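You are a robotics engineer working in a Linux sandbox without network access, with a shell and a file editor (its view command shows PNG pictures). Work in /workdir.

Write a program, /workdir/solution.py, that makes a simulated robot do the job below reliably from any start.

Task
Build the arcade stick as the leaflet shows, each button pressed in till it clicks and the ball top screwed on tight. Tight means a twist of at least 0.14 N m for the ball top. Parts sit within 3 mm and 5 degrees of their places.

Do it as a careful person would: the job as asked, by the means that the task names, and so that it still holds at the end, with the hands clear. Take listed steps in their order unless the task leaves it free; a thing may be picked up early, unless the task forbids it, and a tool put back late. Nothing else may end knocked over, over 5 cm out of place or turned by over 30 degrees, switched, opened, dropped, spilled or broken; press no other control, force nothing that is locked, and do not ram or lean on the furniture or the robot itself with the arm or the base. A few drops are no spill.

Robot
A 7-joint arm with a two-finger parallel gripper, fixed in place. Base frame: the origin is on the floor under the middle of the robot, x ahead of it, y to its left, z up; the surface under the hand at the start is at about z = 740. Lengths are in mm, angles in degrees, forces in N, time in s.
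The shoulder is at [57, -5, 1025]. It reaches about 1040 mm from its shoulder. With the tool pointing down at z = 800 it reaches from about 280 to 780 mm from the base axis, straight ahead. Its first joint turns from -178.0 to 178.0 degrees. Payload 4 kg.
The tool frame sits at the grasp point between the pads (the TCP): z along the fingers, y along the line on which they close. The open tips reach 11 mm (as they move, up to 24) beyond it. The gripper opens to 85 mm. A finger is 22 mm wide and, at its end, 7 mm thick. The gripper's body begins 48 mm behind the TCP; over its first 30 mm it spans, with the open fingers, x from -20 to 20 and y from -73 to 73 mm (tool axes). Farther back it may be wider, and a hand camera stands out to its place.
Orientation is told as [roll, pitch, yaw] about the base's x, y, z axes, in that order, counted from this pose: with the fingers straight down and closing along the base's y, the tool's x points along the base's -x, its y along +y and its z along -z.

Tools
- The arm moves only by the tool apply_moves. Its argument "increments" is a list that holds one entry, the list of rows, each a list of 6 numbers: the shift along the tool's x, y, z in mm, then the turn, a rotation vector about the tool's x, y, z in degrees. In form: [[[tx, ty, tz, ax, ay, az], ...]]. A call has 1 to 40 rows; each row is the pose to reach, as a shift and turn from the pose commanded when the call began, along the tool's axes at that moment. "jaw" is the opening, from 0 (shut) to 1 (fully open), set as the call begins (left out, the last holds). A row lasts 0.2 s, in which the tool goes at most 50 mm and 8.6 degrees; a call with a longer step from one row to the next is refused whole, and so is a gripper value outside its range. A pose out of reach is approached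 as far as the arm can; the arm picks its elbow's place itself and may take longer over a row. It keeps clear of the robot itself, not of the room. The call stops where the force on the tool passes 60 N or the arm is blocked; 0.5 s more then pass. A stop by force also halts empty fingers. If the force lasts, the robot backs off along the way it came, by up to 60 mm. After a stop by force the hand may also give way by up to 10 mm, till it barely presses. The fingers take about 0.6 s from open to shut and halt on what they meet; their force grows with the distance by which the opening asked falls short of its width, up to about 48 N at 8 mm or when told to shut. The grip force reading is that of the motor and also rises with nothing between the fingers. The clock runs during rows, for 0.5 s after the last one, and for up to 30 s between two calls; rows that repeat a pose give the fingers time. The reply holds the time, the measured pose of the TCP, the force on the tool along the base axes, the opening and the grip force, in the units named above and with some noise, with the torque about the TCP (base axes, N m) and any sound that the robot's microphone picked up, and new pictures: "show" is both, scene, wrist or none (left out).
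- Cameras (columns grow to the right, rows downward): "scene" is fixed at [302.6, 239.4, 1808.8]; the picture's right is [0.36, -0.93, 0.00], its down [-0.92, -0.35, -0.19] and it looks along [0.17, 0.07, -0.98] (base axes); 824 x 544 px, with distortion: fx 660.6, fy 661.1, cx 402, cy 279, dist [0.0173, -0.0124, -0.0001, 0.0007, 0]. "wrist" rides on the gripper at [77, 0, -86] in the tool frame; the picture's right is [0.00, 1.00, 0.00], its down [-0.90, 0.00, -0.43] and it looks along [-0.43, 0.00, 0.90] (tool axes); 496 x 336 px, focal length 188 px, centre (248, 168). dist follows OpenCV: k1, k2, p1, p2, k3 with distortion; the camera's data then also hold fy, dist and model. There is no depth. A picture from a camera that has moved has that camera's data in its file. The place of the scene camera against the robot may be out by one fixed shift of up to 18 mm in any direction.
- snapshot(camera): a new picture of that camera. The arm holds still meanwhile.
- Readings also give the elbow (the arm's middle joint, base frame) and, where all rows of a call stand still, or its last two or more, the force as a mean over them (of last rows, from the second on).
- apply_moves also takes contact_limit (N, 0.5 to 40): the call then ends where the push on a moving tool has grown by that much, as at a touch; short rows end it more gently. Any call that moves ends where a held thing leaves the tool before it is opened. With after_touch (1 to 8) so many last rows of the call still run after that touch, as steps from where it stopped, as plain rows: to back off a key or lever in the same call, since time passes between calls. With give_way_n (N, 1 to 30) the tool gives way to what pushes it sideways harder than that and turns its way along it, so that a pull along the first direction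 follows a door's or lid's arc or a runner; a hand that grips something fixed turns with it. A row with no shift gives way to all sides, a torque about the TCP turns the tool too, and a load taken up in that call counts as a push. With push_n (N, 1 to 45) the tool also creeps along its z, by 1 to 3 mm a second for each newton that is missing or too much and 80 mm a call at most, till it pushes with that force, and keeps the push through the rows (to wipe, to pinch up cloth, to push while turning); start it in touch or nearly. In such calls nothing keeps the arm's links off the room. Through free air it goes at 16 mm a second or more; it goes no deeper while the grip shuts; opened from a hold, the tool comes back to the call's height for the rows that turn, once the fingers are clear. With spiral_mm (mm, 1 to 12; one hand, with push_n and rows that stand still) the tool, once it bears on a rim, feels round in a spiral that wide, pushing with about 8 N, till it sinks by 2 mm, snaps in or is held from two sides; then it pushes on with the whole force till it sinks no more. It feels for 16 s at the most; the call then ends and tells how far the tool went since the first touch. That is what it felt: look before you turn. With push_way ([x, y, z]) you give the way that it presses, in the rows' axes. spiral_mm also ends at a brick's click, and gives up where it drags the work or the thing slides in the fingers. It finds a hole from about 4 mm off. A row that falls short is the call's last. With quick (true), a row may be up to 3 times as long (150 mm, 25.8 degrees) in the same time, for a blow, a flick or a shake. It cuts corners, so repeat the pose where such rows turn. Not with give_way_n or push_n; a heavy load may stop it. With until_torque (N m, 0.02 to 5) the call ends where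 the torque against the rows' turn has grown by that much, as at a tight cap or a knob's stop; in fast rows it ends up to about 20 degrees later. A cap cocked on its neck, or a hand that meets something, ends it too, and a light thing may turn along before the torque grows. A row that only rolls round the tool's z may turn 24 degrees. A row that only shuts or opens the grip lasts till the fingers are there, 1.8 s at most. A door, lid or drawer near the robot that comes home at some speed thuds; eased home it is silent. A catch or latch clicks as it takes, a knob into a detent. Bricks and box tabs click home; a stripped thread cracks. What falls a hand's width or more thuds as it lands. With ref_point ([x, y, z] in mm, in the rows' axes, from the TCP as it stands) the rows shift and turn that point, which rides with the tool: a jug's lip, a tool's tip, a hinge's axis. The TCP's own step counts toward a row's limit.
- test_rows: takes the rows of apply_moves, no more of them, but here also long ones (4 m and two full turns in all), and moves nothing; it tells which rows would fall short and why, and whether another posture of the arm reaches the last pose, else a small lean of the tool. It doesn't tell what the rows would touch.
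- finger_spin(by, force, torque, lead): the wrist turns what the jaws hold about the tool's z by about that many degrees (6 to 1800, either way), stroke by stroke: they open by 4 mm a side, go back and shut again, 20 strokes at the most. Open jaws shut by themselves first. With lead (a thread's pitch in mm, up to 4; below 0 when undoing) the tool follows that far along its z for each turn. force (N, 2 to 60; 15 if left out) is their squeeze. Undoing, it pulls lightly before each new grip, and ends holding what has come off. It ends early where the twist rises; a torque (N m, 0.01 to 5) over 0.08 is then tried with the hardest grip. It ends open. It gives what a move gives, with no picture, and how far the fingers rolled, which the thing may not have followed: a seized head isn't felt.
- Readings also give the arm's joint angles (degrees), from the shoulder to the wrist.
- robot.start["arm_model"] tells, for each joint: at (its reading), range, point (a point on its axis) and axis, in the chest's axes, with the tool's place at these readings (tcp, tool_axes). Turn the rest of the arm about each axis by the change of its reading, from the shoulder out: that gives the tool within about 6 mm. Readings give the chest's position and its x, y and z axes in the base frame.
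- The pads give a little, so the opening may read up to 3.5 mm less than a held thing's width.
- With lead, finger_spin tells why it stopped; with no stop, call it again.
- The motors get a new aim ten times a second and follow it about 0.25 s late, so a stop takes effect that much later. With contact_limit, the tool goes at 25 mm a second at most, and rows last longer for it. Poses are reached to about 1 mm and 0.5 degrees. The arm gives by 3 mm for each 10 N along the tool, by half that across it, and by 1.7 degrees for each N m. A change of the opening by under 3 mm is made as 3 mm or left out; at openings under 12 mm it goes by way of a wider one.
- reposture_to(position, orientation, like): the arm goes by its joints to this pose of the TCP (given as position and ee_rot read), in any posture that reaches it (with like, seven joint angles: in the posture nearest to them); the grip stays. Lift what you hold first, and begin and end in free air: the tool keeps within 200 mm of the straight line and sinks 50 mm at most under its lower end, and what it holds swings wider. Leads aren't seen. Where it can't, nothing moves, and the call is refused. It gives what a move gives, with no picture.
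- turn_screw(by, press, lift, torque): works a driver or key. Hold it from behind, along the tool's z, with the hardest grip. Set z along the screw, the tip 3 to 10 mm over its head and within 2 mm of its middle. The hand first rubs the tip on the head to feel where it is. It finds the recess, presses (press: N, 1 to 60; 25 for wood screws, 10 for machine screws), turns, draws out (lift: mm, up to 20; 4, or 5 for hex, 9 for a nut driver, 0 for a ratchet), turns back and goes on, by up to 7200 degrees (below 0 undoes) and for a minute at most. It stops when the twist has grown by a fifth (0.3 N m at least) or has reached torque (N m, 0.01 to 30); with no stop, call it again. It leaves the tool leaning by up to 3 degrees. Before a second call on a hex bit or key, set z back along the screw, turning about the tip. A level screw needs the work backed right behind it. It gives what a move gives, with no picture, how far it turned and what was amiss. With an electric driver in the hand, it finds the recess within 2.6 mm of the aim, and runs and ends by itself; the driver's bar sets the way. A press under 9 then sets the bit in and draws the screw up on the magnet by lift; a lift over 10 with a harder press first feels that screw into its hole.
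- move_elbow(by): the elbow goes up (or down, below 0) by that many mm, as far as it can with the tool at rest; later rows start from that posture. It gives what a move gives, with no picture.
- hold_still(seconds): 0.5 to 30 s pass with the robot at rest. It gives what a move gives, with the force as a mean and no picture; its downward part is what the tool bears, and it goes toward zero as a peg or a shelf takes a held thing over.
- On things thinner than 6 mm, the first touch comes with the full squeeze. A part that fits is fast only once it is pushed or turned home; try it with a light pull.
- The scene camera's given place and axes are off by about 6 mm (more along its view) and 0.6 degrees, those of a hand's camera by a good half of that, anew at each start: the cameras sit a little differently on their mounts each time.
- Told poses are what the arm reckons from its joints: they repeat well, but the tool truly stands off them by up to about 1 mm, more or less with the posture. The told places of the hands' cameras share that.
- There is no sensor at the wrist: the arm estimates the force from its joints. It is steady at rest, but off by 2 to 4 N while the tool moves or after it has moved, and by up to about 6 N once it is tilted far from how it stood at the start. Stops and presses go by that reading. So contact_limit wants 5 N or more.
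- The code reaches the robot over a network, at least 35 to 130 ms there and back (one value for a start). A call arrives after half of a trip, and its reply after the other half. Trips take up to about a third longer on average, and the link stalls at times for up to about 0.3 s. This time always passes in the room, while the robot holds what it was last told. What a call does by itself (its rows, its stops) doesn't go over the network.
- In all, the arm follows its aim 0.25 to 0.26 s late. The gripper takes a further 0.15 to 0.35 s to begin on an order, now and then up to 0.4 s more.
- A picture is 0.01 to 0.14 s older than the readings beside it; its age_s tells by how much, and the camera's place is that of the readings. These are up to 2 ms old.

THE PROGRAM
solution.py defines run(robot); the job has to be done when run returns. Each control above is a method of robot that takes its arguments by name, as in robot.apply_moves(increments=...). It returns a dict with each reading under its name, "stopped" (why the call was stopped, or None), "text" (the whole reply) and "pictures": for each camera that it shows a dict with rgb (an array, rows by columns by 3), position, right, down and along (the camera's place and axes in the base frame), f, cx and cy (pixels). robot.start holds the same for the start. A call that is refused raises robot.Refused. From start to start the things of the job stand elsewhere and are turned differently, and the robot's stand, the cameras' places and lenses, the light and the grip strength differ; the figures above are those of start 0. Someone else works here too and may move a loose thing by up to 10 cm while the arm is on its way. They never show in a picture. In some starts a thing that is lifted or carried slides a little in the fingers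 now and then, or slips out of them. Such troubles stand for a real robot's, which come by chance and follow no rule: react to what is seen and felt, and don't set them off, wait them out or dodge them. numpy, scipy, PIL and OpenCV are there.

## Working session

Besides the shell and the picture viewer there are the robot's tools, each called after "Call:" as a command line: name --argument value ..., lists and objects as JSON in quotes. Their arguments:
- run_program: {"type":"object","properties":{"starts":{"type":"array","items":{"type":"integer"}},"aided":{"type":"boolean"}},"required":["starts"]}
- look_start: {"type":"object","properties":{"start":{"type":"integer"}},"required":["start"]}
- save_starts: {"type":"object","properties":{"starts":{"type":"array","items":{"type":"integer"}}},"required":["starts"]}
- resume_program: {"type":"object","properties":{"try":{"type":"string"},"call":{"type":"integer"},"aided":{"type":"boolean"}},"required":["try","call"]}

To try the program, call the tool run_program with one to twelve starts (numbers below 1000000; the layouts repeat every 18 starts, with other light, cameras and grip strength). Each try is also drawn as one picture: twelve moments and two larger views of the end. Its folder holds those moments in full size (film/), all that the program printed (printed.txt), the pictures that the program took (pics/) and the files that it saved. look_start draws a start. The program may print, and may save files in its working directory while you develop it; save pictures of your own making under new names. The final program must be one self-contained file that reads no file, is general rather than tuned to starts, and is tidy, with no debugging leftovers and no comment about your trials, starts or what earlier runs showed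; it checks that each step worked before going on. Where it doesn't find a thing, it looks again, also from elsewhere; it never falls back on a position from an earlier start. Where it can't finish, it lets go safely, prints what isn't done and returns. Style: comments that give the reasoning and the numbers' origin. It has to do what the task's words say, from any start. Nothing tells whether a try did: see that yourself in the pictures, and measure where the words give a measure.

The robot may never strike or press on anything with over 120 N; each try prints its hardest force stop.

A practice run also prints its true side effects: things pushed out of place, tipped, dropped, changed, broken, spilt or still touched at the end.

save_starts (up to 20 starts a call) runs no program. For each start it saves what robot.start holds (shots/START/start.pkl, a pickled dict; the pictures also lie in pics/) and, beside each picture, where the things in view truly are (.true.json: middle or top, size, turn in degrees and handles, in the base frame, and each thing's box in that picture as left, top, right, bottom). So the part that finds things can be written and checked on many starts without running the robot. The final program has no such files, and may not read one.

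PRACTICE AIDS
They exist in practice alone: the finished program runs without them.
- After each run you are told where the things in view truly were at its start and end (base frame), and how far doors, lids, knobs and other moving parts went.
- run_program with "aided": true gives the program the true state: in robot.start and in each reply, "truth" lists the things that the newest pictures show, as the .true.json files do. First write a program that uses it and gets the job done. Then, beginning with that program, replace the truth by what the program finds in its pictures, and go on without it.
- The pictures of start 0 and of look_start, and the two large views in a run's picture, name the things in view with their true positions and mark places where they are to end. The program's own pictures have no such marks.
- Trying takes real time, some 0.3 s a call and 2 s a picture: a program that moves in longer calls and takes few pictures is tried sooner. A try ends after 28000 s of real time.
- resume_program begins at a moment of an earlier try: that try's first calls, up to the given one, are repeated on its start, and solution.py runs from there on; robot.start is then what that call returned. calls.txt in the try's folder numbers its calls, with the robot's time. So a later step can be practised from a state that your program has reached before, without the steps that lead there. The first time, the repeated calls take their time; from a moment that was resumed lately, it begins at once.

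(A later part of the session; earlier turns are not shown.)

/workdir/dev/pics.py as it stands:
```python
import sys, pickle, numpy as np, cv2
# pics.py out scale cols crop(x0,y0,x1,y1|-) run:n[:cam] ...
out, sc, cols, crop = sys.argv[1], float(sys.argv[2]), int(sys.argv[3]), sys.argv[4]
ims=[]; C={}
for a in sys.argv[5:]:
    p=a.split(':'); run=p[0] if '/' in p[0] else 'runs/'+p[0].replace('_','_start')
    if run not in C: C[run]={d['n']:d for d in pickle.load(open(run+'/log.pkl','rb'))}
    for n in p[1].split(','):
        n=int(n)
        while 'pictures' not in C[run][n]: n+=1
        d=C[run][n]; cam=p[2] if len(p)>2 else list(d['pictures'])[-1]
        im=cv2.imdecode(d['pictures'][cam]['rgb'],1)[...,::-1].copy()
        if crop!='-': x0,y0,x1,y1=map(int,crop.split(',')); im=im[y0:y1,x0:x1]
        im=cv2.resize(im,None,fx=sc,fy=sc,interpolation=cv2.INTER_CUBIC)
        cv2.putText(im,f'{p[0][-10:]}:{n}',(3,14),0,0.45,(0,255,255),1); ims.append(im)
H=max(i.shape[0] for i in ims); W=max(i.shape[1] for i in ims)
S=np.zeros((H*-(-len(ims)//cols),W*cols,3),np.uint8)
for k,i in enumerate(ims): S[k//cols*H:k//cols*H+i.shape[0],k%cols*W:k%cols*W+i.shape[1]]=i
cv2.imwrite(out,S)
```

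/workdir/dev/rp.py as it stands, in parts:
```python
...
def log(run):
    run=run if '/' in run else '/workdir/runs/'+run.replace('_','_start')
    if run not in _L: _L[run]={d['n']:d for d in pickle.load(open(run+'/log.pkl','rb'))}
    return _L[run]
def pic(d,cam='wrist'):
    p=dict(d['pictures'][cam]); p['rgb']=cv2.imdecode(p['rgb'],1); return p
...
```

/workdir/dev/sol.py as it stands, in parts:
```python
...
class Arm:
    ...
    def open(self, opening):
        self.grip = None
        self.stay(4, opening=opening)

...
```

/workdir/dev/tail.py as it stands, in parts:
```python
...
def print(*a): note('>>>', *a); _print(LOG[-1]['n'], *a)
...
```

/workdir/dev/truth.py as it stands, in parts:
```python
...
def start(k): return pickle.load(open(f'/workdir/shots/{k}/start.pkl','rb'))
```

View /tmp/a.png

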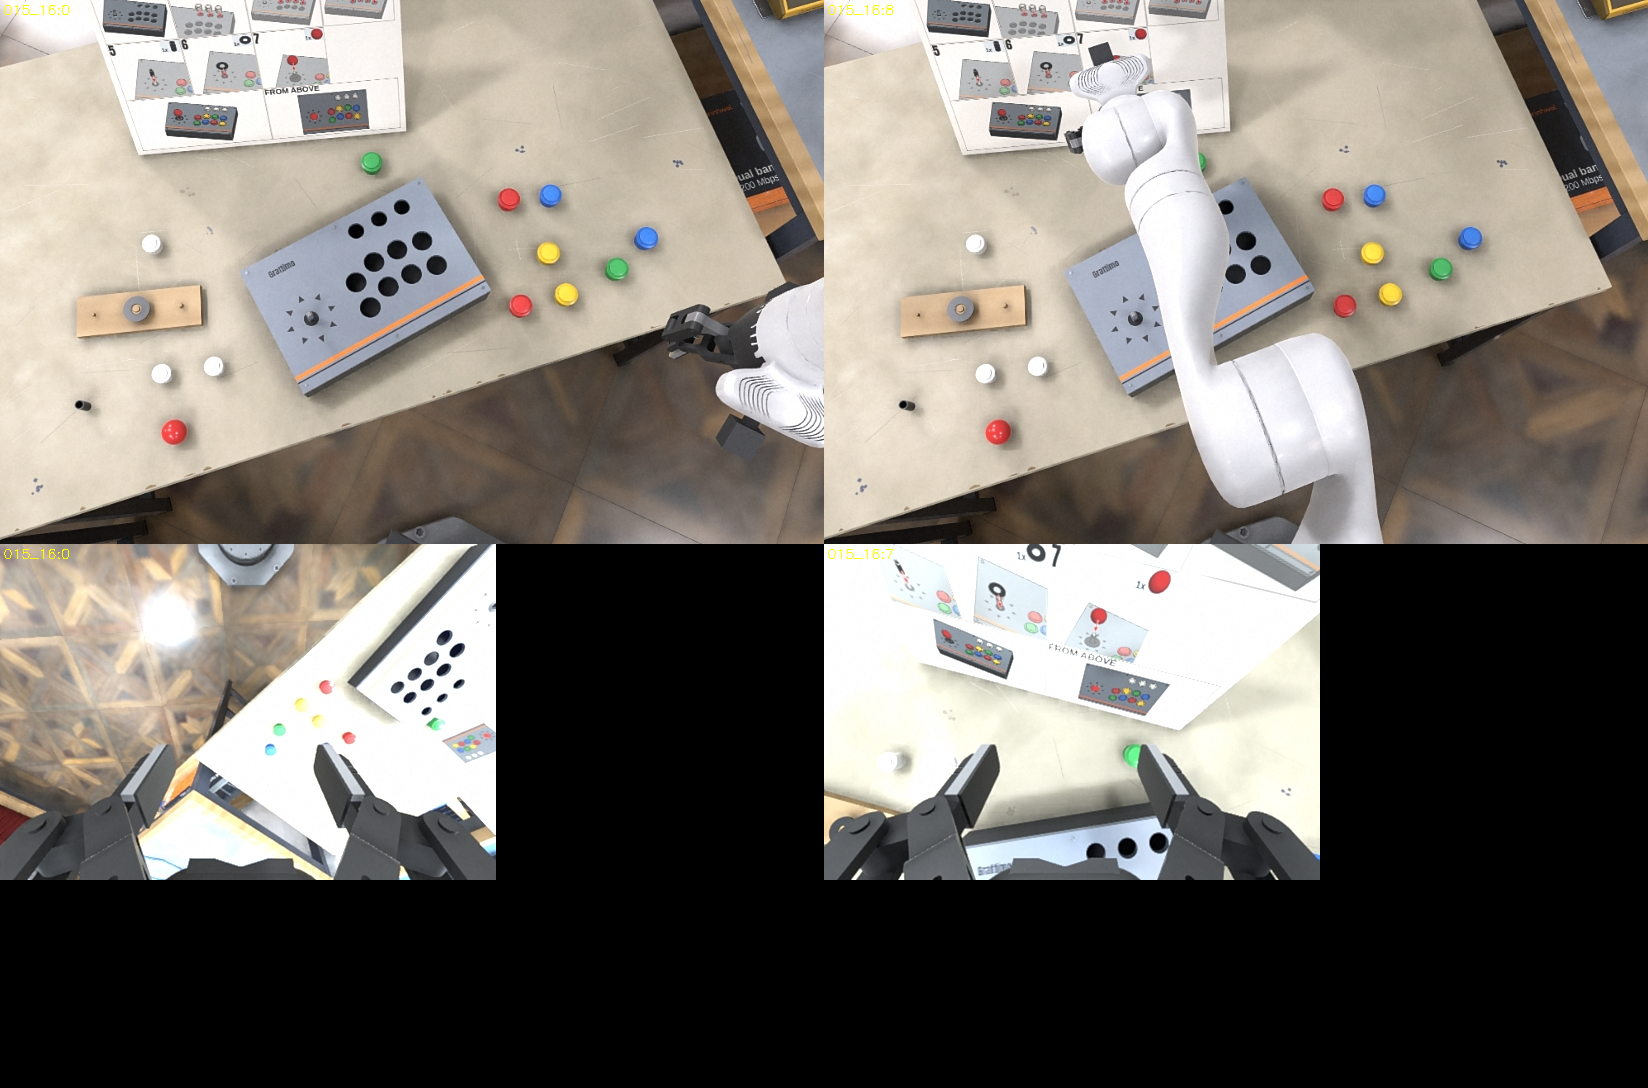

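```bash
cd /workdir && cat > /tmp/t.py <<'E'
from rp import *
import glob
for run in ['015_16','015_15','014_4','014_13','015_11']:
    L=log(run); o=[]
    for n,d in L.items():
        if 'pictures' in d and 'wrist' in d['pictures'] and d['gripper_width']>84:
            im=pic(d)['rgb'][...,1]
            o.append((n,int(im.mean()),int(im[325:334,225:270].mean()),int(np.percentile(im[120:185,200:300],50))))
    print(run,o[:22])
o=[]
for s in range(54):
    im=pickle.load(open(f'shots/{s}/start.pkl','rb'))['pictures']['wrist']['rgb'][...,1]
    o.append((s,int(im.mean()),int(im[325:334,225:270].mean())))
print(o)
E
./py /tmp/t.py
```

```text
015_16 [(0, 178, 69, 149), (2, 201, 103, 254), (3, 197, 76, 255), (4, 196, 89, 254), (5, 200, 92, 254), (6, 199, 94, 254), (7, 206, 96, 245), (9, 205, 84, 255), (10, 155, 73, 142), (12, 223, 118, 255), (14, 218, 104, 255), (16, 209, 95, 255), (17, 188, 89, 255), (18, 214, 102, 255), (19, 207, 96, 254), (20, 182, 86, 139), (21, 179, 79, 180), (23, 209, 96, 255), (24, 223, 118, 255), (25, 204, 78, 255), (26, 201, 93, 255), (27, 202, 84, 253)]
015_15 [(0, 125, 39, 217), (2, 162, 59, 187), (3, 149, 40, 190), (4, 144, 45, 179), (5, 145, 48, 183), (6, 140, 45, 179), (7, 149, 52, 175), (9, 178, 66, 216), (19, 155, 48, 155), (20, 149, 47, 172), (36, 152, 42, 222), (47, 156, 48, 167), (48, 153, 47, 178), (49, 161, 52, 206), (50, 151, 38, 171), (51, 148, 59, 195), (53, 147, 30, 177), (64, 151, 47, 213), (65, 146, 42, 201), (66, 137, 41, 201), (67, 136, 33, 196), (77, 161, 51, 230)]
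014_4 [(0, 142, 38, 202), (2, 157, 62, 187), (3, 139, 37, 178), (4, 128, 42, 165), (5, 136, 45, 169), (6, 126, 43, 164), (7, 140, 51, 162), (9, 145, 43, 191), (25, 159, 57, 205), (26, 148, 47, 192), (27, 152, 41, 184), (45, 151, 47, 211), (63, 129, 41, 149), (64, 137, 37, 180), (65, 143, 53, 164), (84, 144, 42, 174), (101, 160, 42, 183), (118, 137, 48, 157), (133, 146, 46, 169), (140, 146, 37, 166), (156, 136, 43, 193), (172, 150, 42, 184)]
014_13 [(0, 132, 32, 181), (2, 141, 52, 157), (3, 141, 36, 176), (4, 130, 41, 156), (5, 141, 44, 168), (6, 146, 46, 182), (7, 156, 54, 183), (9, 156, 57, 189), (27, 146, 40, 200), (46, 166, 60, 202), (61, 148, 45, 156), (66, 146, 44, 153), (73, 138, 43, 191), (74, 125, 32, 188), (90, 154, 53, 178), (95, 139, 42, 162), (96, 160, 56, 187), (101, 151, 46, 177), (102, 146, 50, 170), (107, 136, 41, 159), (108, 149, 51, 173)]
015_11 [(0, 84, 23, 139), (2, 106, 45, 129), (3, 98, 26, 124), (4, 92, 30, 104), (5, 103, 33, 132), (6, 98, 29, 126), (7, 113, 41, 141), (9, 91, 28, 137), (10, 76, 20, 132), (27, 113, 32, 152), (37, 99, 31, 118), (38, 109, 31, 149), (39, 108, 29, 143), (56, 113, 31, 156), (74, 97, 28, 122), (75, 91, 21, 120), (85, 100, 30, 123), (86, 93, 30, 64), (87, 91, 28, 111), (88, 97, 27, 89), (89, 90, 22, 117), (99, 88, 24, 109)]
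[(0, 105, 27), (1, 108, 27), (2, 123, 32), (3, 110, 31), (4, 142, 38), (5, 99, 28), (6, 147, 135), (7, 102, 23), (8, 133, 36), (9, 98, 24), (10, 115, 33), (11, 84, 23), (12, 104, 27), (13, 132, 32), (14, 112, 30), (15, 125, 39), (16, 178, 69), (17, 134, 34), (18, 131, 37), (19, 99, 35), (20, 116, 35), (21, 123, 33), (22, 149, 44), (23, 121, 36), (24, 103, 32), (25, 125, 34), (26, 117, 29), (27, 115, 26), (28, 129, 31), (29, 118, 28), (30, 108, 33), (31, 123, 28), (32, 133, 31), (33, 128, 32), (34, 118, 33), (35, 136, 40), (36, 124, 29), (37, 121, 35), (38, 93, 22), (39, 89, 18), (40, 121, 28), (41, 95, 20), (42, 118, 32), (43, 114, 35), (44, 105, 29), (45, 124, 34), (46, 71, 24), (47, 119, 28), (48, 117, 28), (49, 122, 34), (50, 134, 35), (51, 112, 29), (52, 126, 28), (53, 118, 36)]
```

```bash
cd /workdir && f(){ awk -v a=$2 -v b=$3 '{ if ($1 ~ /^[0-9]+$/) n=$1; if (n>=a && n<=b) print }' runs/$1/log.txt | cut -c1-200; }; echo == 14; f 015_start14 54 60; echo == 13; f 015_start13 70 124
```

```text
== 14
  54 128.0 put_in/line_up/travel/stay [337.5, 476.8, 896.7] F [-1.6, -1.0, -1.1] w 40.9 q [51, 116, 31, 8, -84]  
  55 129.8 put_in/line_up/travel/stay [337.6, 476.7, 896.7] F [-1.3, -0.1, -0.9] w 0.0 q [52, 116, 31, 7, -84]  
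>>> button 3 (white): INJECTED drop lean 45
  56 132.5 recover/rise/go [337.9, 476.1, 936.6] F [-2.8, -0.5, 0.6] w 0.0 q [28, 113, 63, 24, -109]  
  57 136.5 mount_button/look_at/travel [519.4, 404.9, 869.8] F [-0.7, -1.6, -1.7] w 85.1 q [-34, 61, 29, 72, -17]  
SHOWS_BUTTON False (2, 'white')
  58 138.7 locate/examine/look_at/travel [350.7, 482.2, 874.7] F [-0.5, -1.6, -1.7] w 85.1 q [-39, 74, 31, 67, -21]  
  60 141.0 locate/search/look_at/travel [420.1, 454.1, 907.6] F [-2.2, 0.5, -0.6] w 85.1 q [-38, 67, 29, 73, -19]  
== 13
  70 152.5 put_in/line_up/travel/stay [539.2, 286.3, 848.2] F [-0.2, 0.1, -1.2] w 0.0 q [-1, 78, 1, 58, 1]  
>>> button 4 (red): INJECTED drop lean 45
  71 153.4 recover/rise/go [539.0, 286.4, 888.7] F [-0.2, -0.6, -1.7] w 0.0 q [0, 75, 0, 63, 2]  
  72 155.6 mount_button/look_at/travel [497.3, 471.0, 871.4] F [0.2, -0.5, -0.9] w 85.2 q [-3, 52, 2, 74, -1]  
SHOWS_BUTTON False (3, 'red')
  73 157.8 locate/examine/look_at/travel [539.5, 286.5, 876.5] F [-0.8, 0.0, -1.6] w 85.2 q [0, 77, 0, 61, 0]  
FIT_PART red [552.4 264.1 744. ] [-0.  0. -1.] views 1 misfit 0.32 lead 0.12 TRUE red button d=[ 0.6 -0.1  8. ] tilt 180 yaw 43.0
  74 160.7 locate/examine/look_at/travel [573.0, 251.7, 809.9] F [1.4, 0.5, -2.7] w 85.2 q [7, 60, -21, 77, -41]  
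FIT_PART red [552.5 264.7 744. ] [ 0.  0. -1.] views 2 misfit 0.52 lead 0.06 TRUE red button d=[ 0.5 -0.7  8. ] tilt 180 yaw 43.0
  75 165.8 locate/examine/look_at/travel [552.4, 264.5, 814.4] F [0.2, -0.9, -1.1] w 85.2 q [-14, 80, 13, 54, 51]  
  76 170.6 locate/examine/look_at/travel [557.6, 244.7, 819.1] F [-0.6, 0.4, -0.3] w 85.2 q [10, 85, -31, 53, -49]  
  77 172.4 locate/examine/look_at/travel [558.5, 241.4, 810.1] F [0.3, -0.5, 0.5] w 85.2 q [14, 85, -37, 55, -66]  
  78 178.5 fetch/set_aside/grip/travel [563.0, 250.2, 815.6] F [1.3, 0.1, 0.4] w 70.5 q [-30, 57, -11, 79, 75]  
  79 180.7 fetch/set_aside/grip/travel [564.3, 252.3, 816.6] F [0.7, -0.9, -0.2] w 70.5 q [-41, 48, -3, 88, 118]  
LOOK_AGAIN red [552.3 265.2 744. ] TRUE red button d=[ 0.7 -1.2  8. ] tilt 180 yaw 43.0
  80 182.1 fetch/set_aside/grip/go [563.4, 253.3, 806.3] F [1.2, 0.0, -0.7] w 47.2 q [-41, 48, -3, 88, 118]  
  81 185.1 set_aside/grip/feel/go [563.7, 253.7, 771.5] F [2.7, -1.1, -0.1] w 47.2 q [-41, 46, -2, 86, 120]  
  82 187.2 fetch/set_aside/grip/stay [563.8, 253.4, 771.9] F [1.2, -1.5, 0.4] w 29.2 q [-41, 46, -2, 86, 120]  
  83 188.0 set_aside/grip/rise/go [563.5, 253.0, 791.0] F [1.9, -1.5, 0.7] w 29.2 q [-41, 47, -2, 87, 119]  
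GRIP red r 559 [104.9 -48.3 -12.9]
  84 192.6 fetch/set_aside/put_down/travel [564.2, 210.3, 793.3] F [0.5, -2.4, 1.2] w 29.2 q [-12, 101, -46, 31, 12]  
  85 197.0 fetch/set_aside/put_down/travel [564.7, 174.7, 793.7] F [-0.1, -2.0, 1.7] w 29.2 q [-79, 130, -40, -64, -81]  
  86 199.8 set_aside/put_down/feel/go [564.4, 174.6, 770.5] F [0.4, -3.3, 4.2] w 29.2 q [-76, 129, -36, -64, -82] stopped in row 11: the force on the tool changed by as much as was ask 
  87 201.5 put_down/let_go/open/stay [564.4, 174.6, 770.5] F [0.6, -2.8, 3.3] w 39.3 q [-76, 129, -36, -64, -82]  
  88 202.4 put_down/let_go/rise/go [564.9, 175.2, 800.6] F [0.8, -3.8, 2.1] w 39.3 q [-79, 130, -41, -63, -82]  
  89 207.3 locate/examine/look_at/travel [587.3, 189.1, 824.8] F [-0.6, -1.3, 0.2] w 85.2 q [-75, 83, -112, -76, 120]  
  90 208.6 locate/examine/look_at/travel [589.9, 189.5, 827.0] F [-0.2, -0.5, 0.3] w 85.2 q [-76, 77, -113, -82, 138]  
FIT_PART red [589.1 185.3 755.2] [0.9 0.5 0.1] views 1 misfit 0.47 lead 0.02 TRUE red button d=[-5.1 -3.3  0.8] tilt 82 yaw 120.0
  91 211.6 locate/examine/look_at/travel [611.1, 175.3, 820.8] F [1.2, -0.2, -0.8] w 85.2 q [-72, 49, -130, -95, 116]  
FIT_PART red [589.1 185.6 755.2] [0.9 0.5 0.1] views 2 misfit 0.43 lead 0.07 TRUE red button d=[-5.1 -3.6  0.8] tilt 82 yaw 120.0
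  92 215.9 locate/examine/look_at/travel [589.0, 183.2, 823.8] F [-0.1, -0.3, 0.3] w 85.2 q [-109, 78, -86, -108, 175]  
FIT_PART red [589.2 185.5 755.2] [0.9 0.5 0.1] views 3 misfit 0.43 lead 0.08 TRUE red button d=[-5.2 -3.5  0.8] tilt 82 yaw 120.0
  93 220.9 locate/examine/look_at/travel [597.5, 163.6, 820.9] F [-0.3, 0.0, 0.2] w 85.2 q [-104, 74, -104, -92, 56]  
FIT_PART red [589.2 185.3 755.2] [0.9 0.5 0.1] views 4 misfit 0.50 lead 0.14 TRUE red button d=[-5.2 -3.3  0.8] tilt 82 yaw 120.0
  94 225.9 fetch/set_aside/grip/travel [596.0, 189.4, 817.8] F [1.4, 0.9, -2.1] w 70.5 q [-82, 34, -107, -116, 166]  
LOOK_AGAIN red [589.  185.3 755.2] TRUE red button d=[-5.  -3.3  0.8] tilt 82 yaw 120.0
  95 227.4 fetch/set_aside/grip/go [596.5, 189.9, 808.1] F [0.6, 0.8, -0.9] w 47.2 q [-82, 34, -106, -115, 166]  
  96 230.4 set_aside/grip/feel/go [596.3, 189.2, 772.3] F [0.5, 0.1, -0.4] w 47.2 q [-81, 34, -106, -112, 166]  
  97 232.3 fetch/set_aside/grip/stay [596.4, 189.3, 772.5] F [0.5, 0.0, -0.3] w 32.8 q [-81, 34, -106, -112, 166]  
  98 233.1 set_aside/grip/rise/go [596.0, 188.6, 792.1] F [0.6, 0.2, -2.1] w 32.8 q [-81, 34, -106, -114, 166]  
GRIP red r 560 [  9.    3.9 -24.7]
  99 235.2 fetch/set_aside/put_down/travel [594.9, 186.9, 792.4] F [-0.5, 0.9, -1.7] w 32.8 q [-104, 39, -93, -118, 175]  {'out of reach, approached as far as the arm can': 'row 5 (row 5: joint 6, 7 a
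  100 236.0 set_aside/put_down/feel/go [594.2, 187.3, 792.5] F [1.3, 1.2, -1.5] w 32.8 q [-104, 40, -93, -117, 175]  {'out of reach, approached as far as the arm can': 'row 1 (row 1: joint 6, 7 at its
  101 237.7 put_down/let_go/open/stay [594.1, 187.3, 792.5] F [-0.3, 1.9, -1.0] w 43.2 q [-104, 41, -93, -117, 175]  
  102 239.4 put_down/let_go/rise/go [593.9, 187.5, 822.3] F [0.5, -0.3, -1.0] w 43.2 q [-100, 40, -98, -117, 175]  
  103 242.9 locate/examine/look_at/travel [587.2, 186.5, 844.8] F [-0.1, -0.6, -0.5] w 85.2 q [-94, 76, -100, -97, 134]  
FIT_PART red [581.7 200.7 755.2] [0.7 0.7 0.1] views 1 misfit 0.44 lead 0.09 TRUE red button d=[-3.7 -4.7  0.8] tilt 82 yaw 134.0
  104 245.6 locate/examine/look_at/travel [589.5, 215.5, 826.2] F [-0.3, 0.7, -2.5] w 85.2 q [-102, 57, -85, -118, 175]  {'out of reach, approached as far as the arm can': 'row 8 (row 8: joint 6, 7 at
FIT_PART red [581.7 200.9 755.2] [0.6 0.8 0.1] views 2 misfit 0.41 lead 0.16 TRUE red button d=[-3.7 -4.9  0.8] tilt 82 yaw 134.0
  105 249.1 locate/examine/look_at/travel [581.1, 200.9, 825.0] F [-0.1, -0.5, 1.2] w 85.2 q [-86, 78, -105, -89, 90]  
FIT_PART red [581.8 200.8 755.2] [0.7 0.8 0.1] views 3 misfit 0.43 lead 0.20 TRUE red button d=[-3.8 -4.8  0.8] tilt 82 yaw 134.0
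  106 253.7 fetch/set_aside/grip/travel [584.1, 206.6, 816.5] F [0.3, 0.2, -2.8] w 70.5 q [-88, 42, -97, -117, 176]  
LOOK_AGAIN red [581.8 200.9 755.2] TRUE red button d=[-3.8 -4.9  0.8] tilt 82 yaw 134.0
  107 255.0 fetch/set_aside/grip/go [583.3, 206.4, 812.4] F [0.5, 1.7, -1.1] w 47.2 q [-88, 44, -97, -117, 175]  {'out of reach, approached as far as the arm can': 'row 3 (row 3: joint 6, 7 at its end
  108 257.5 set_aside/grip/feel/go [583.8, 206.2, 786.0] F [0.1, 0.5, -1.9] w 47.2 q [-92, 44, -91, -117, 175]  {'out of reach, approached as far as the arm can': 'row 10 (row 10: joint 6, 7 at its en
>>> button 4 (red): the fingers met something on the way down to the red part
  109 258.7 recover/rise/go [581.9, 206.4, 826.3] F [0.6, 0.2, -1.5] w 47.2 q [-88, 44, -98, -118, 176]  
  110 261.5 mount_button/look_at/travel [496.5, 471.7, 871.0] F [0.4, -0.2, -0.6] w 85.2 q [-86, 50, -105, -96, 150]  
SHOWS_BUTTON False (3, 'red')
  111 264.3 locate/examine/look_at/travel [575.8, 193.9, 827.3] F [0.1, -0.4, 0.3] w 85.2 q [-86, 80, -105, -89, 133]  
FIT_PART red [581.8 200.9 755.2] [0.6 0.8 0.1] views 1 misfit 0.45 lead 0.07 TRUE red button d=[-3.8 -4.9  0.8] tilt 82 yaw 134.0
  112 267.2 locate/examine/look_at/travel [587.2, 217.2, 821.5] F [-0.3, 0.0, -0.8] w 85.2 q [-102, 57, -85, -118, 175]  {'out of reach, approached as far as the arm can': 'row 9 (row 9: joint 6, 7 at
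FIT_PART red [581.8 200.9 755.2] [0.6 0.8 0.1] views 2 misfit 0.39 lead 0.16 TRUE red button d=[-3.8 -4.9  0.8] tilt 82 yaw 134.0
  113 270.9 locate/examine/look_at/travel [582.0, 201.4, 825.3] F [-0.1, 0.8, -0.5] w 85.2 q [-86, 78, -104, -90, 90]  
FIT_PART red [581.8 200.8 755.2] [0.6 0.8 0.1] views 3 misfit 0.41 lead 0.21 TRUE red button d=[-3.8 -4.8  0.8] tilt 82 yaw 134.0
  114 274.6 fetch/set_aside/grip/travel [584.6, 206.9, 817.5] F [-0.7, -0.4, -1.3] w 70.5 q [-88, 43, -96, -118, 175]  
LOOK_AGAIN red [581.4 200.7 755.2] TRUE red button d=[-3.4 -4.7  0.8] tilt 82 yaw 134.0
  115 276.4 fetch/set_aside/grip/go [583.4, 206.3, 812.4] F [-0.2, 0.6, -1.8] w 47.2 q [-88, 44, -96, -117, 175]  {'out of reach, approached as far as the arm can': 'row 3 (row 3: joint 6, 7 at its en
  116 278.9 set_aside/grip/feel/go [583.0, 206.8, 785.8] F [-0.6, 0.5, -1.8] w 47.2 q [-92, 44, -92, -117, 176]  {'out of reach, approached as far as the arm can': 'row 10 (row 10: joint 6, 7 at its e
>>> button 4 (red): the fingers met something on the way down to the red part
  117 280.0 recover/rise/go [580.7, 206.1, 826.3] F [-0.6, 0.6, -1.5] w 47.2 q [-88, 44, -98, -118, 175]  
  118 282.8 mount_button/look_at/travel [498.7, 471.8, 871.5] F [0.2, -1.1, -0.5] w 85.2 q [-86, 50, -105, -97, 151]  
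SHOWS_BUTTON False (3, 'red')
  119 285.6 locate/examine/look_at/travel [574.4, 193.0, 826.2] F [-0.7, 0.0, -0.9] w 85.2 q [-86, 81, -105, -88, 133]  
FIT_PART red [581.8 201.1 755.2] [0.6 0.8 0.1] views 1 misfit 0.44 lead 0.09 TRUE red button d=[-3.8 -5.1  0.8] tilt 82 yaw 134.0
  120 288.6 locate/examine/look_at/travel [603.5, 191.3, 820.1] F [0.7, -0.1, 0.1] w 85.2 q [-84, 50, -120, -99, 112]  
FIT_PART red [581.6 201.  755.2] [0.6 0.8 0.1] views 2 misfit 0.44 lead 0.16 TRUE red button d=[-3.6 -5.   0.8] tilt 82 yaw 134.0
  121 292.9 locate/examine/look_at/travel [581.7, 199.8, 824.6] F [-0.1, 0.2, -0.6] w 85.2 q [-109, 78, -86, -108, 175]  
FIT_PART red [581.6 201.  755.2] [0.6 0.8 0.1] views 3 misfit 0.42 lead 0.16 TRUE red button d=[-3.6 -5.   0.8] tilt 82 yaw 134.0
  122 294.6 locate/examine/look_at/travel [581.6, 200.1, 824.1] F [0.3, 0.1, -1.1] w 85.2 q [-109, 78, -86, -108, 175]  {'out of reach, approached as far as the arm can': 'row 3 (row 3: joint 7 at its
>>> button 4 (red): the arm fell short of a pose
  123 295.6 recover/rise/go [581.8, 197.4, 853.0] F [0.1, 0.0, -0.9] w 85.2 q [-107, 76, -91, -108, 175]  {'out of reach, approached as far as the arm can': 'row 2 (row 2: joint 7 at its end (1 is at 
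  124 298.4 mount_button/look_at/travel [495.7, 472.3, 869.4] F [-0.6, -0.4, 0.7] w 85.2 q [-94, 51, -96, -101, 149]  
SHOWS_BUTTON False (3, 'red')
```

Call:
save_starts --starts '[54,55,56,57,58,59,60,61,62,63,64,65,66,67,68,69,70,71,72,73]'

```text
shots/54: start.pkl, pics/000_scene.true.json, pics/000_wrist.true.json
shots/55: start.pkl, pics/000_scene.true.json, pics/000_wrist.true.json
shots/56: start.pkl, pics/000_scene.true.json, pics/000_wrist.true.json
shots/57: start.pkl, pics/000_scene.true.json, pics/000_wrist.true.json
shots/58: start.pkl, pics/000_scene.true.json, pics/000_wrist.true.json
shots/59: start.pkl, pics/000_scene.true.json, pics/000_wrist.true.json
shots/60: start.pkl, pics/000_scene.true.json, pics/000_wrist.true.json
shots/61: start.pkl, pics/000_scene.true.json, pics/000_wrist.true.json
shots/62: start.pkl, pics/000_scene.true.json, pics/000_wrist.true.json
shots/63: start.pkl, pics/000_scene.true.json, pics/000_wrist.true.json
shots/64: start.pkl, pics/000_scene.true.json, pics/000_wrist.true.json
shots/65: start.pkl, pics/000_scene.true.json, pics/000_wrist.true.json
shots/66: start.pkl, pics/000_scene.true.json, pics/000_wrist.true.json
shots/67: start.pkl, pics/000_scene.true.json, pics/000_wrist.true.json
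shots/68: start.pkl, pics/000_scene.true.json, pics/000_wrist.true.json
shots/69: start.pkl, pics/000_scene.true.json, pics/000_wrist.true.json
shots/70: start.pkl, pics/000_scene.true.json, pics/000_wrist.true.json
shots/71: start.pkl, pics/000_scene.true.json, pics/000_wrist.true.json
shots/72: start.pkl, pics/000_scene.true.json, pics/000_wrist.true.json
shots/73: start.pkl, pics/000_scene.true.json, pics/000_wrist.true.json
```

```bash
cd /workdir && f(){ awk -v a=$2 -v b=$3 '{ if ($1 ~ /^[0-9]+$/) n=$1; if (n>=a && n<=b) print }' runs/$1/log.txt | grep -v FIT_PART | sed -e 's/F \[[^]]*\]//' | cut -c1-190; }; echo == 2; f 015_start2 124 139; echo == 15;  f 015_start15 68 85; echo == 7; f 015_start7 279 289; cat > /tmp/t.py <<'E'
from rp import *
import glob
for r in sorted(glob.glob('/workdir/runs/014_*')):
    q=np.array([d['joint angles'] for d in log(r).values() if 'joint angles' in d][1:]); print(r[-7:],abs(q[:,2]).max(),q[:,5].min(),q[:,5].max(),abs(q[:,6]).max(),end=' | ')
print(pickle.load(open('shots/0/start.pkl','rb'))['arm_model'])
o=[]
for s in range(54,74):
    P=pickle.load(open(f'shots/{s}/start.pkl','rb'))['pictures']; im=P['wrist']['rgb'][...,1]
    o.append((s,int(im[325:334,225:270].mean()),int(np.percentile(im[:185],85)),int(np.percentile(P['scene']['rgb'][...,1],85))))
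print(o)
E
./py /tmp/t.py
```

```text
== 2
  124 280.7 fetch/set_aside/put_down/travel [540.5, 169.0, 820.5]  w 29.2 q [-18, 101, -37, 40, 25]  
  125 285.3 fetch/set_aside/put_down/travel [564.2, 55.6, 794.2]  w 29.2 q [-13, 131, -146, 38, 8]  
  126 286.1 fetch/set_aside/put_down/travel [564.6, 55.8, 794.7]  w 29.2 q [-13, 131, -146, 38, 8]  
  127 288.8 set_aside/put_down/feel/go [564.1, 55.1, 769.0]  w 29.2 q [-11, 131, -147, 42, 10] stopped in row 11: the force on the tool changed by as much as was ask 
  128 290.6 put_down/let_go/open/stay [564.1, 55.1, 769.1]  w 39.6 q [-11, 131, -147, 42, 10]  
  129 291.6 put_down/let_go/rise/go [564.0, 55.4, 799.3]  w 39.6 q [-13, 132, -145, 38, 7]  
  130 296.2 locate/examine/look_at/travel [590.9, 70.4, 825.5]  w 85.2 q [-67, 83, -122, -73, 139]  
  131 297.1 locate/examine/look_at/travel [590.5, 70.5, 825.5]  w 85.2 q [-66, 84, -121, -72, 138]  
  132 300.0 locate/examine/look_at/travel [604.9, 60.8, 822.4]  w 85.2 q [-62, 60, -140, -87, 116]  
  133 304.4 fetch/set_aside/grip/travel [593.8, 80.1, 817.8]  w 70.0 q [-73, 41, -112, -116, 175]  
LOOK_AGAIN yellow [586.5  75.4 756.9] TRUE yellow button d=[-5.5 -3.4 -0.9] tilt 82 yaw -65.0
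  134 305.9 fetch/set_aside/grip/go [594.5, 81.0, 808.2]  w 47.2 q [-72, 41, -111, -115, 175]  
  135 308.8 set_aside/grip/feel/go [594.6, 80.7, 773.8]  w 47.2 q [-72, 42, -111, -112, 175]  
  136 311.0 fetch/set_aside/grip/stay [594.6, 80.9, 774.3]  w 32.9 q [-72, 41, -111, -113, 175]  
  137 311.8 set_aside/grip/rise/go [594.1, 80.6, 794.0]  w 32.9 q [-72, 41, -112, -114, 176]  
GRIP yellow r 532 [ 24.3  12.4 -27.3]
  138 313.2 fetch/set_aside/put_down/travel [593.7, 80.5, 799.8]  w 32.9 q [-84, 44, -103, -118, 175]  {'out of reach, approached as far as the arm can': 'row 3 (row 3: joint 6, 7 at its end
>>> button 5 (yellow): the arm fell short of a pose
  139 314.1 recover/rise/go [592.1, 80.0, 830.0]  w 32.9 q [-80, 44, -108, -118, 175]  {'out of reach, approached as far as the arm can': 'row 2 (row 2: joint 6, 7 at its end (1 is at the sh
== 15
  68 166.2 fetch/set_aside/grip/travel [163.1, 508.0, 812.2]  w 70.3 q [-32, 134, 153, 47, 32]  
LOOK_AGAIN white [168.1 524.8 752.7] TRUE white button d=[0.9 3.2 0.3] tilt 82 yaw -6.0
  69 167.7 fetch/set_aside/grip/go [164.5, 510.5, 801.7]  w 41.1 q [-31, 133, 153, 49, 31]  
  70 170.7 set_aside/grip/feel/go [165.0, 510.6, 766.5]  w 41.1 q [-30, 133, 157, 55, 30]  
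  71 172.7 fetch/set_aside/grip/stay [164.0, 511.0, 766.8]  w 26.6 q [-31, 133, 157, 54, 30]  
  72 173.5 set_aside/grip/rise/go [163.9, 511.0, 786.4]  w 26.6 q [-31, 133, 155, 51, 31]  
GRIP white r 536 [176.4   2.8  44.9]
  73 178.0 fetch/set_aside/put_down/travel [182.4, 516.5, 798.9]  w 26.6 q [4, 82, 136, -67, -45]  
  74 181.0 set_aside/put_down/feel/go [182.1, 517.1, 771.8]  w 26.6 q [4, 82, 135, -65, -42] stopped in row 11: the force on the tool changed by as much as was ask 
  75 182.6 put_down/let_go/open/stay [182.0, 517.1, 771.8]  w 36.6 q [4, 82, 134, -64, -42]  
  76 183.6 put_down/let_go/rise/go [182.1, 516.7, 801.7]  w 36.6 q [4, 82, 135, -67, -44]  
  77 188.3 locate/examine/look_at/travel [170.6, 520.2, 826.3]  w 85.1 q [44, 87, 142, -59, -150]  
  78 191.6 mount_button/fetch/grip/travel [169.5, 520.0, 822.8]  w 70.3 q [44, 87, 142, -60, -151]  
LOOK_AGAIN white [170.  520.5 758.2] TRUE white button d=[ 0.  -0.5 -6.2] tilt 0 yaw -50.0
  79 193.1 mount_button/fetch/grip/go [170.1, 520.0, 812.4]  w 41.1 q [44, 87, 141, -59, -150]  
  80 196.1 fetch/grip/feel/go [170.0, 520.4, 778.2]  w 41.1 q [41, 89, 140, -54, -149]  
  81 198.1 mount_button/fetch/grip/stay [169.9, 520.4, 778.1]  w 27.4 q [41, 89, 140, -54, -149]  
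  82 198.9 fetch/grip/rise/go [169.7, 520.0, 798.2]  w 27.4 q [42, 88, 141, -56, -149]  
GRIP white r 532 [-0.  0.  0.]
  83 203.5 mount_button/put_in/line_up/travel [467.9, 417.5, 878.4]  w 27.4 q [112, 71, 90, -113, -175]  {'out of reach, approached as far as the arm can': 'row 15 (row 15: joint 7 at its en
>>> button 2 (white): row 2 steps farther than a row can; nothing moved
  84 204.7 recover/rise/go [467.4, 415.4, 908.9]  w 27.4 q [117, 70, 88, -118, -176]  {'out of reach, approached as far as the arm can': 'row 2 (row 2: joint 6, 7 at its end (1 is at the sho
  85 207.5 recover/put_down/travel [197.4, 530.9, 807.8]  w 27.4 q [117, 85, 82, -116, -128]  {'out of reach, approached as far as the arm can': "row 10 (row 10: the arm would meet the robot
>>> button 2 (white): the arm fell short of a pose
== 7
  279 609.2 mount_button/look_at/travel [445.5, 261.2, 872.3]  w 85.1 q [102, 99, 108, -99, -121]  
SHOWS_BUTTON False (10, 'yellow')
  280 611.0 locate/examine/look_at/travel [515.9, 170.8, 824.5]  w 85.1 q [98, 97, 103, -96, -122]  
  282 613.6 locate/search/look_at/travel [411.6, 190.5, 909.2]  w 85.1 q [106, 109, 118, -97, -115]  
  284 616.3 locate/search/look_at/travel [453.7, 72.7, 909.8]  w 85.1 q [105, 109, 118, -95, -116]  
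  285 618.6 locate/search/look_at/travel [630.1, 105.1, 909.1]  w 85.1 q [94, 70, 108, -101, -140]  
  286 620.9 locate/examine/look_at/travel [666.0, 164.2, 828.2]  w 85.1 q [89, 62, 102, -95, -145]  
  287 623.2 locate/examine/look_at/travel [672.1, 158.6, 824.7]  w 85.1 q [93, 51, 91, -107, -175]  {'out of reach, approached as far as the arm can': 'row 7 (row 7: joint 7 at its end (1 is
  288 625.4 fetch/set_aside/grip/travel [670.9, 159.1, 824.9]  w 70.1 q [95, 52, 90, -108, -175]  {'out of reach, approached as far as the arm can': 'row 1 (row 1: joint 7 at its end (1 is a
>>> button 11 (yellow): the arm fell short of a pose
  289 626.3 recover/rise/go [670.3, 161.7, 836.4]  w 70.1 q [97, 51, 89, -109, -175]  {'out of reach, approached as far as the arm can': 'row 1 (row 1: joint 7 at its end (1 is at the should
start10 37.8 13.3 100.1 156.0 | start11 40.6 21.8 94.3 68.1 | start12 49.8 15.5 100.3 167.4 | start13 29.1 22.3 102.4 71.8 | start14 29.1 24.9 79.2 62.9 | _start2 40.4 12.1 91.3 113.1 | _start4 37.5 24.5 98.0 165.2 | _start5 50.5 22.4 93.4 65.6 | _start6 61.4 23.2 87.1 175.8 | _start7 45.5 23.9 97.9 176.1 | _start8 68.2 23.3 94.2 175.3 | _start9 40.0 21.8 92.3 169.7 | {'at': [-31.24, 24.33, -68.58, 80.99, 22.5, 89.62, 144.41], 'range': [[-175.0, 175.0], [-126.0, 126.0], [-175.0, 175.0], [2.0, 145.0], [-175.0, 175.0], [-117.0, 117.0], [-175.0, 175.0]], 'point': [[60.0, 0.0, -128.4], [57.2, -4.6, 0.0], [128.0, -55.0, 191.7], [198.7, -95.1, 385.9], [364.7, 31.0, 387.1], [450.7, 92.8, 386.5], [450.7, 93.1, 219.0]], 'axis': [[0.0, 0.0, 1.0], [0.5187, 0.855, 0.0], [-0.3522, 0.2136, -0.9112], [-0.5359, 0.7522, 0.3835], [-0.813, -0.5822, 0.0059], [-0.5822, 0.813, 0.0008], [-0.0001, -0.0011, 1.0]], 'slides': [False, False, False, False, False, False, False], 'tcp': [450.7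, 93.3, 77.0], 'tool_axes': [[-1.0, -0.0002, -0.0001], [-0.0002, 1.0, 0.0011], [0.0001, 0.0011, -1.0]]}
[(54, 30, 198, 181), (55, 32, 221, 226), (56, 34, 201, 189), (57, 30, 193, 192), (58, 32, 205, 201), (59, 30, 173, 182), (60, 37, 203, 187), (61, 43, 182, 179), (62, 38, 193, 186), (63, 35, 223, 211), (64, 35, 235, 239), (65, 34, 191, 183), (66, 46, 241, 168), (67, 28, 210, 218), (68, 54, 180, 185), (69, 42, 180, 247), (70, 30, 201, 223), (71, 25, 173, 184), (72, 36, 217, 194), (73, 29, 181, 189)]
```

```bash
cd /workdir && f(){ awk -v a=$2 -v b=$3 '{ if ($1 ~ /^[0-9]+$/) n=$1; if (n>=a && n<=b) print }' runs/$1/log.txt | cut -c1-190; }; f 015_start17 343 352;  f 015_start17 391 406; grep -h -A8 '"dust washer"' shots/0/pics/000_scene.true.json | tr -d '\n ' | cut -c1-400; echo; grep -h -B3 "held thing left" runs/01[34]*/log.txt | cut -c1-150
```

```text
  343 793.3 locate/examine/look_at/travel [297.2, 530.6, 811.2] F [0.4, 1.1, 0.5] w 85.1 q [-26, 70, 2, 60, -82]  
FIT_PART sleeve [284.2 529.9 757.1] [ 0.4 -0.9  0.3] views 2 misfit 0.76 lead 0.02 TRUE shaft sleeve d=[-3.2  6.1  0.9] tilt 90 yaw -158.0
  344 797.1 fetch/set_aside/grip/travel [286.2, 526.7, 822.9] F [-0.8, 1.1, 1.2] w 69.9 q [-8, 85, -3, 44, -127]  
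LOOK_AGAIN sleeve [284.2 529.9 757.1] TRUE shaft sleeve d=[-3.2  6.1  0.9] tilt 90 yaw -158.0
  345 799.0 fetch/set_aside/grip/go [286.2, 526.6, 813.4] F [-0.9, 0.5, 2.6] w 27.2 q [-8, 85, -4, 43, -126]  
  346 802.0 set_aside/grip/feel/go [286.0, 526.6, 777.8] F [-0.4, 0.8, 3.7] w 27.2 q [-7, 86, -4, 39, -125]  
  347 803.9 fetch/set_aside/grip/stay [286.1, 526.6, 777.8] F [-0.4, 0.6, 3.6] w 12.7 q [-7, 86, -4, 39, -125]  
  348 804.6 set_aside/grip/rise/go [285.4, 526.3, 797.8] F [0.6, 1.1, 0.7] w 12.7 q [-8, 86, -3, 41, -127]  
GRIP sleeve r 575 [-132.6   -7.4    6.8]
  349 809.4 fetch/set_aside/put_down/travel [532.4, 254.6, 850.2] F [-0.4, -1.8, 0.7] w 12.7 q [-62, 86, 14, 51, 10]  
  350 811.3 fetch/set_aside/put_down/travel [635.6, 140.3, 850.1] F [-0.7, -0.5, 1.9] w 0.0 q [-79, 68, 24, 64, 66] stopped in row 7: the held thing left the tool; the commanded pose is  
>>> sleeve: the part slipped out of the fingers
  351 812.2 recover/rise/go [635.3, 140.1, 890.6] F [-1.1, -1.1, 0.0] w 0.0 q [-80, 68, 22, 66, 64]  
  352 815.4 mount_sleeve/on_shaft/look_at_shaft/travel [457.8, 479.9, 853.5] F [0.1, 0.3, 1.7] w 85.1 q [-40, 35, 35, 96, -12]  
TRACK_CASE [502.  387.1 791.2 -45.9] [-0.2 -0.4  0.  -0.1] [([502.0, 388.0, 784.0], -45.0)]
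SLEEVE_WIDTH 0.0
  391 914.9 put_in/line_up/travel/stay [272.0, 566.7, 888.7] F [1.1, -0.4, -0.4] w 0.0 q [-34, 96, 45, 31, -37]  
>>> washer: INJECTED drop lean 25
  392 915.9 recover/rise/go [271.4, 567.2, 929.3] F [0.9, -0.7, 0.2] w 0.0 q [-38, 93, 40, 37, -32]  
  393 918.0 mount_washer/slide_down/travel [429.3, 444.2, 872.6] F [0.3, -0.1, 1.2] w 19.9 q [-49, 71, 40, 72, 30]  
  394 922.4 mount_washer/slide_down/feel/go [429.1, 444.5, 818.5] F [-0.5, 1.2, 2.9] w 19.9 q [-46, 74, 42, 66, 28]  
  395 923.5 mount_washer/slide_down/rise/go [429.4, 444.2, 869.8] F [-0.5, 1.3, 0.1] w 19.9 q [-49, 71, 40, 72, 30]  
  396 925.9 mount_sleeve/on_shaft/look_at_shaft/travel [457.7, 479.9, 853.4] F [-0.1, -1.2, 1.3] w 85.1 q [-34, 35, 29, 95, -10]  
TRACK_CASE [502.1 387.2 791.2 -45.9] [-0.1  0.1  0.   0.1] [([502.0, 388.0, 784.0], -45.0)]
SLEEVE_WIDTH 9.8
  397 927.1 mount_washer/on_shaft/look_at_shaft/travel [458.0, 480.0, 853.2] F [0.6, -0.9, -0.2] w 85.1 q [-34, 35, 29, 95, -10]  
TRACK_CASE [502.1 387.5 791.2 -45.9] [ 0.   0.3  0.  -0.1] [([502.0, 388.0, 784.0], -45.0)]
WASHER_SHARE 0.15
  398 929.7 locate/examine/look_at/travel [274.2, 573.0, 824.2] F [-0.2, 0.3, 1.5] w 85.1 q [-38, 64, 34, 68, -20]  
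  399 932.8 locate/examine/look_at/travel [298.1, 577.3, 819.9] F [-0.9, 1.4, 1.2] w 85.1 q [-32, 39, 13, 87, -59]  
  400 935.8 locate/examine/look_at/travel [311.7, 666.8, 810.0] F [-0.3, 0.0, 0.7] w 85.1 q [-31, 23, 30, 86, -6]  
FIT_PART washer [310.2 665.9 740.2] [0. 0. 1.] views 1 misfit 0.19 lead inf TRUE dust washer d=[-0.2  0.1  0.8] tilt 180 yaw -107.0
  401 938.3 thread_on/fetch/grip/travel [310.4, 665.7, 808.6] F [0.2, -0.1, 1.8] w 69.9 q [-31, 26, 30, 83, -8]  
LOOK_AGAIN washer [310.5 666.1 740.2] TRUE dust washer d=[-0.5 -0.1  0.8] tilt 180 yaw -107.0
  402 939.8 thread_on/fetch/grip/go [310.2, 665.8, 798.5] F [0.6, 0.6, 2.0] w 50.0 q [-31, 25, 30, 84, -7]  
  403 942.9 fetch/grip/feel/go [310.3, 665.8, 760.8] F [1.1, -1.4, 2.6] w 50.0 q [-33, 28, 33, 80, -9]  
  404 945.2 thread_on/fetch/grip/stay [310.6, 666.7, 765.6] F [0.3, 1.9, 7.1] w 0.0 q [-33, 28, 33, 80, -9]  
  405 947.6 fetch/grip/open/stay [310.6, 666.6, 765.7] F [-0.5, 2.3, 2.8] w 50.4 q [-33, 28, 33, 80, -9]  
>>> washer: the fingers missed the washer part
  406 948.6 recover/rise/go [310.4, 666.2, 801.3] F [-0.1, 0.7, 0.7] w 50.4 q [-33, 26, 32, 84, -8]  
{"time_s":0.0,"things":[{"name":"arcadestickcase","centre":[431.0,389.0,784.0],"size":[300.0,200.0,88.0],"yaw":-45.0,"tilt":0,"foot_top_z":[740.0,828.0],"box":[233,194,456,385]},{"name":"shaftsleeve","centre":[300.0,571.0,753.0],"size":[13.0,12.0,26.0],"yaw":-16.0,"tilt":0,"foot_top_z":[740.0,766.0],"box":[206,320,218,330]},{"name":"dustwasher","centre":[200.0,605.0,762.0],"size":[38.0,36.0,2.0],"

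  167 365.3 mount_button/fetch/grip/stay [647.7, 50.8, 777.9] F [-0.8, 0.6, 0.9] w 32.8 q [0, 73, 0, 53, 0]  
  168 366.1 fetch/grip/rise/go [647.9, 51.4, 797.6] F [0.2, 0.4, 0.9] w 31.3 q [0, 72, 0, 56, 0]  
GRIP green r 590 [-0.  0.  0.]
  169 366.8 mount_button/put_in/line_up/travel [648.0, 50.3, 802.5] F [0.7, 0.7, 0.9] w 0.0 q [0, 72, 0, 56, 0] stopped in row 1: the held thing left 
--
  79 191.2 mount_button/fetch/grip/stay [463.1, 156.2, 776.7] F [0.6, -1.1, 0.4] w 32.8 q [0, 109, 0, 32, 0]  
  80 192.0 fetch/grip/rise/go [463.1, 156.4, 797.2] F [0.2, 0.4, -0.3] w 32.8 q [-1, 108, 0, 35, 0]  
GRIP red r 433 [0. 0. 0.]
  81 193.8 mount_button/put_in/line_up/travel [444.2, 213.9, 848.1] F [-0.5, -1.0, -1.1] w 0.0 q [-3, 104, 3, 45, -1] stopped in row 6: the held thing
--
  15 50.2 mount_button/fetch/grip/stay [290.5, 321.3, 778.7] F [0.9, -0.8, 0.9] w 27.1 q [-6, 116, 7, 28, -7]  
  16 51.0 fetch/grip/rise/go [290.3, 321.3, 798.4] F [-0.3, -0.6, -1.3] w 27.1 q [-6, 115, 7, 32, -7]  
GRIP white r 396 [0. 0. 0.]
  17 52.4 mount_button/put_in/line_up/travel [291.9, 323.0, 850.7] F [-0.7, -2.8, -1.0] w 0.0 q [-8, 112, 6, 41, -6] stopped in row 5: the held thing 
--
  72 166.2 fetch/grip/rise/go [66.5, 543.1, 799.9] F [-0.9, -1.2, -1.1] w 26.8 q [-18, 83, 17, 52, -13]  
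GRIP white r 543 [0.1 0.  0. ]
  73 171.1 mount_button/put_in/line_up/travel [495.3, 411.1, 879.0] F [-0.5, -1.5, -0.6] w 26.8 q [9, 65, -7, 68, -61]  
  74 172.2 mount_button/put_in/line_up/travel [494.3, 413.2, 845.7] F [-0.5, -1.3, 0.2] w 0.0 q [8, 67, -8, 64, -61] stopped in row 3: the held thing 
```

```bash
cd /workdir && ./py dev/pics.py /tmp/a.png 1.0 3 - 015_17:395,399 015_14:57,60 015_0:260,262 015_7:82 015_17:139,80
```

```text
(no output)
```

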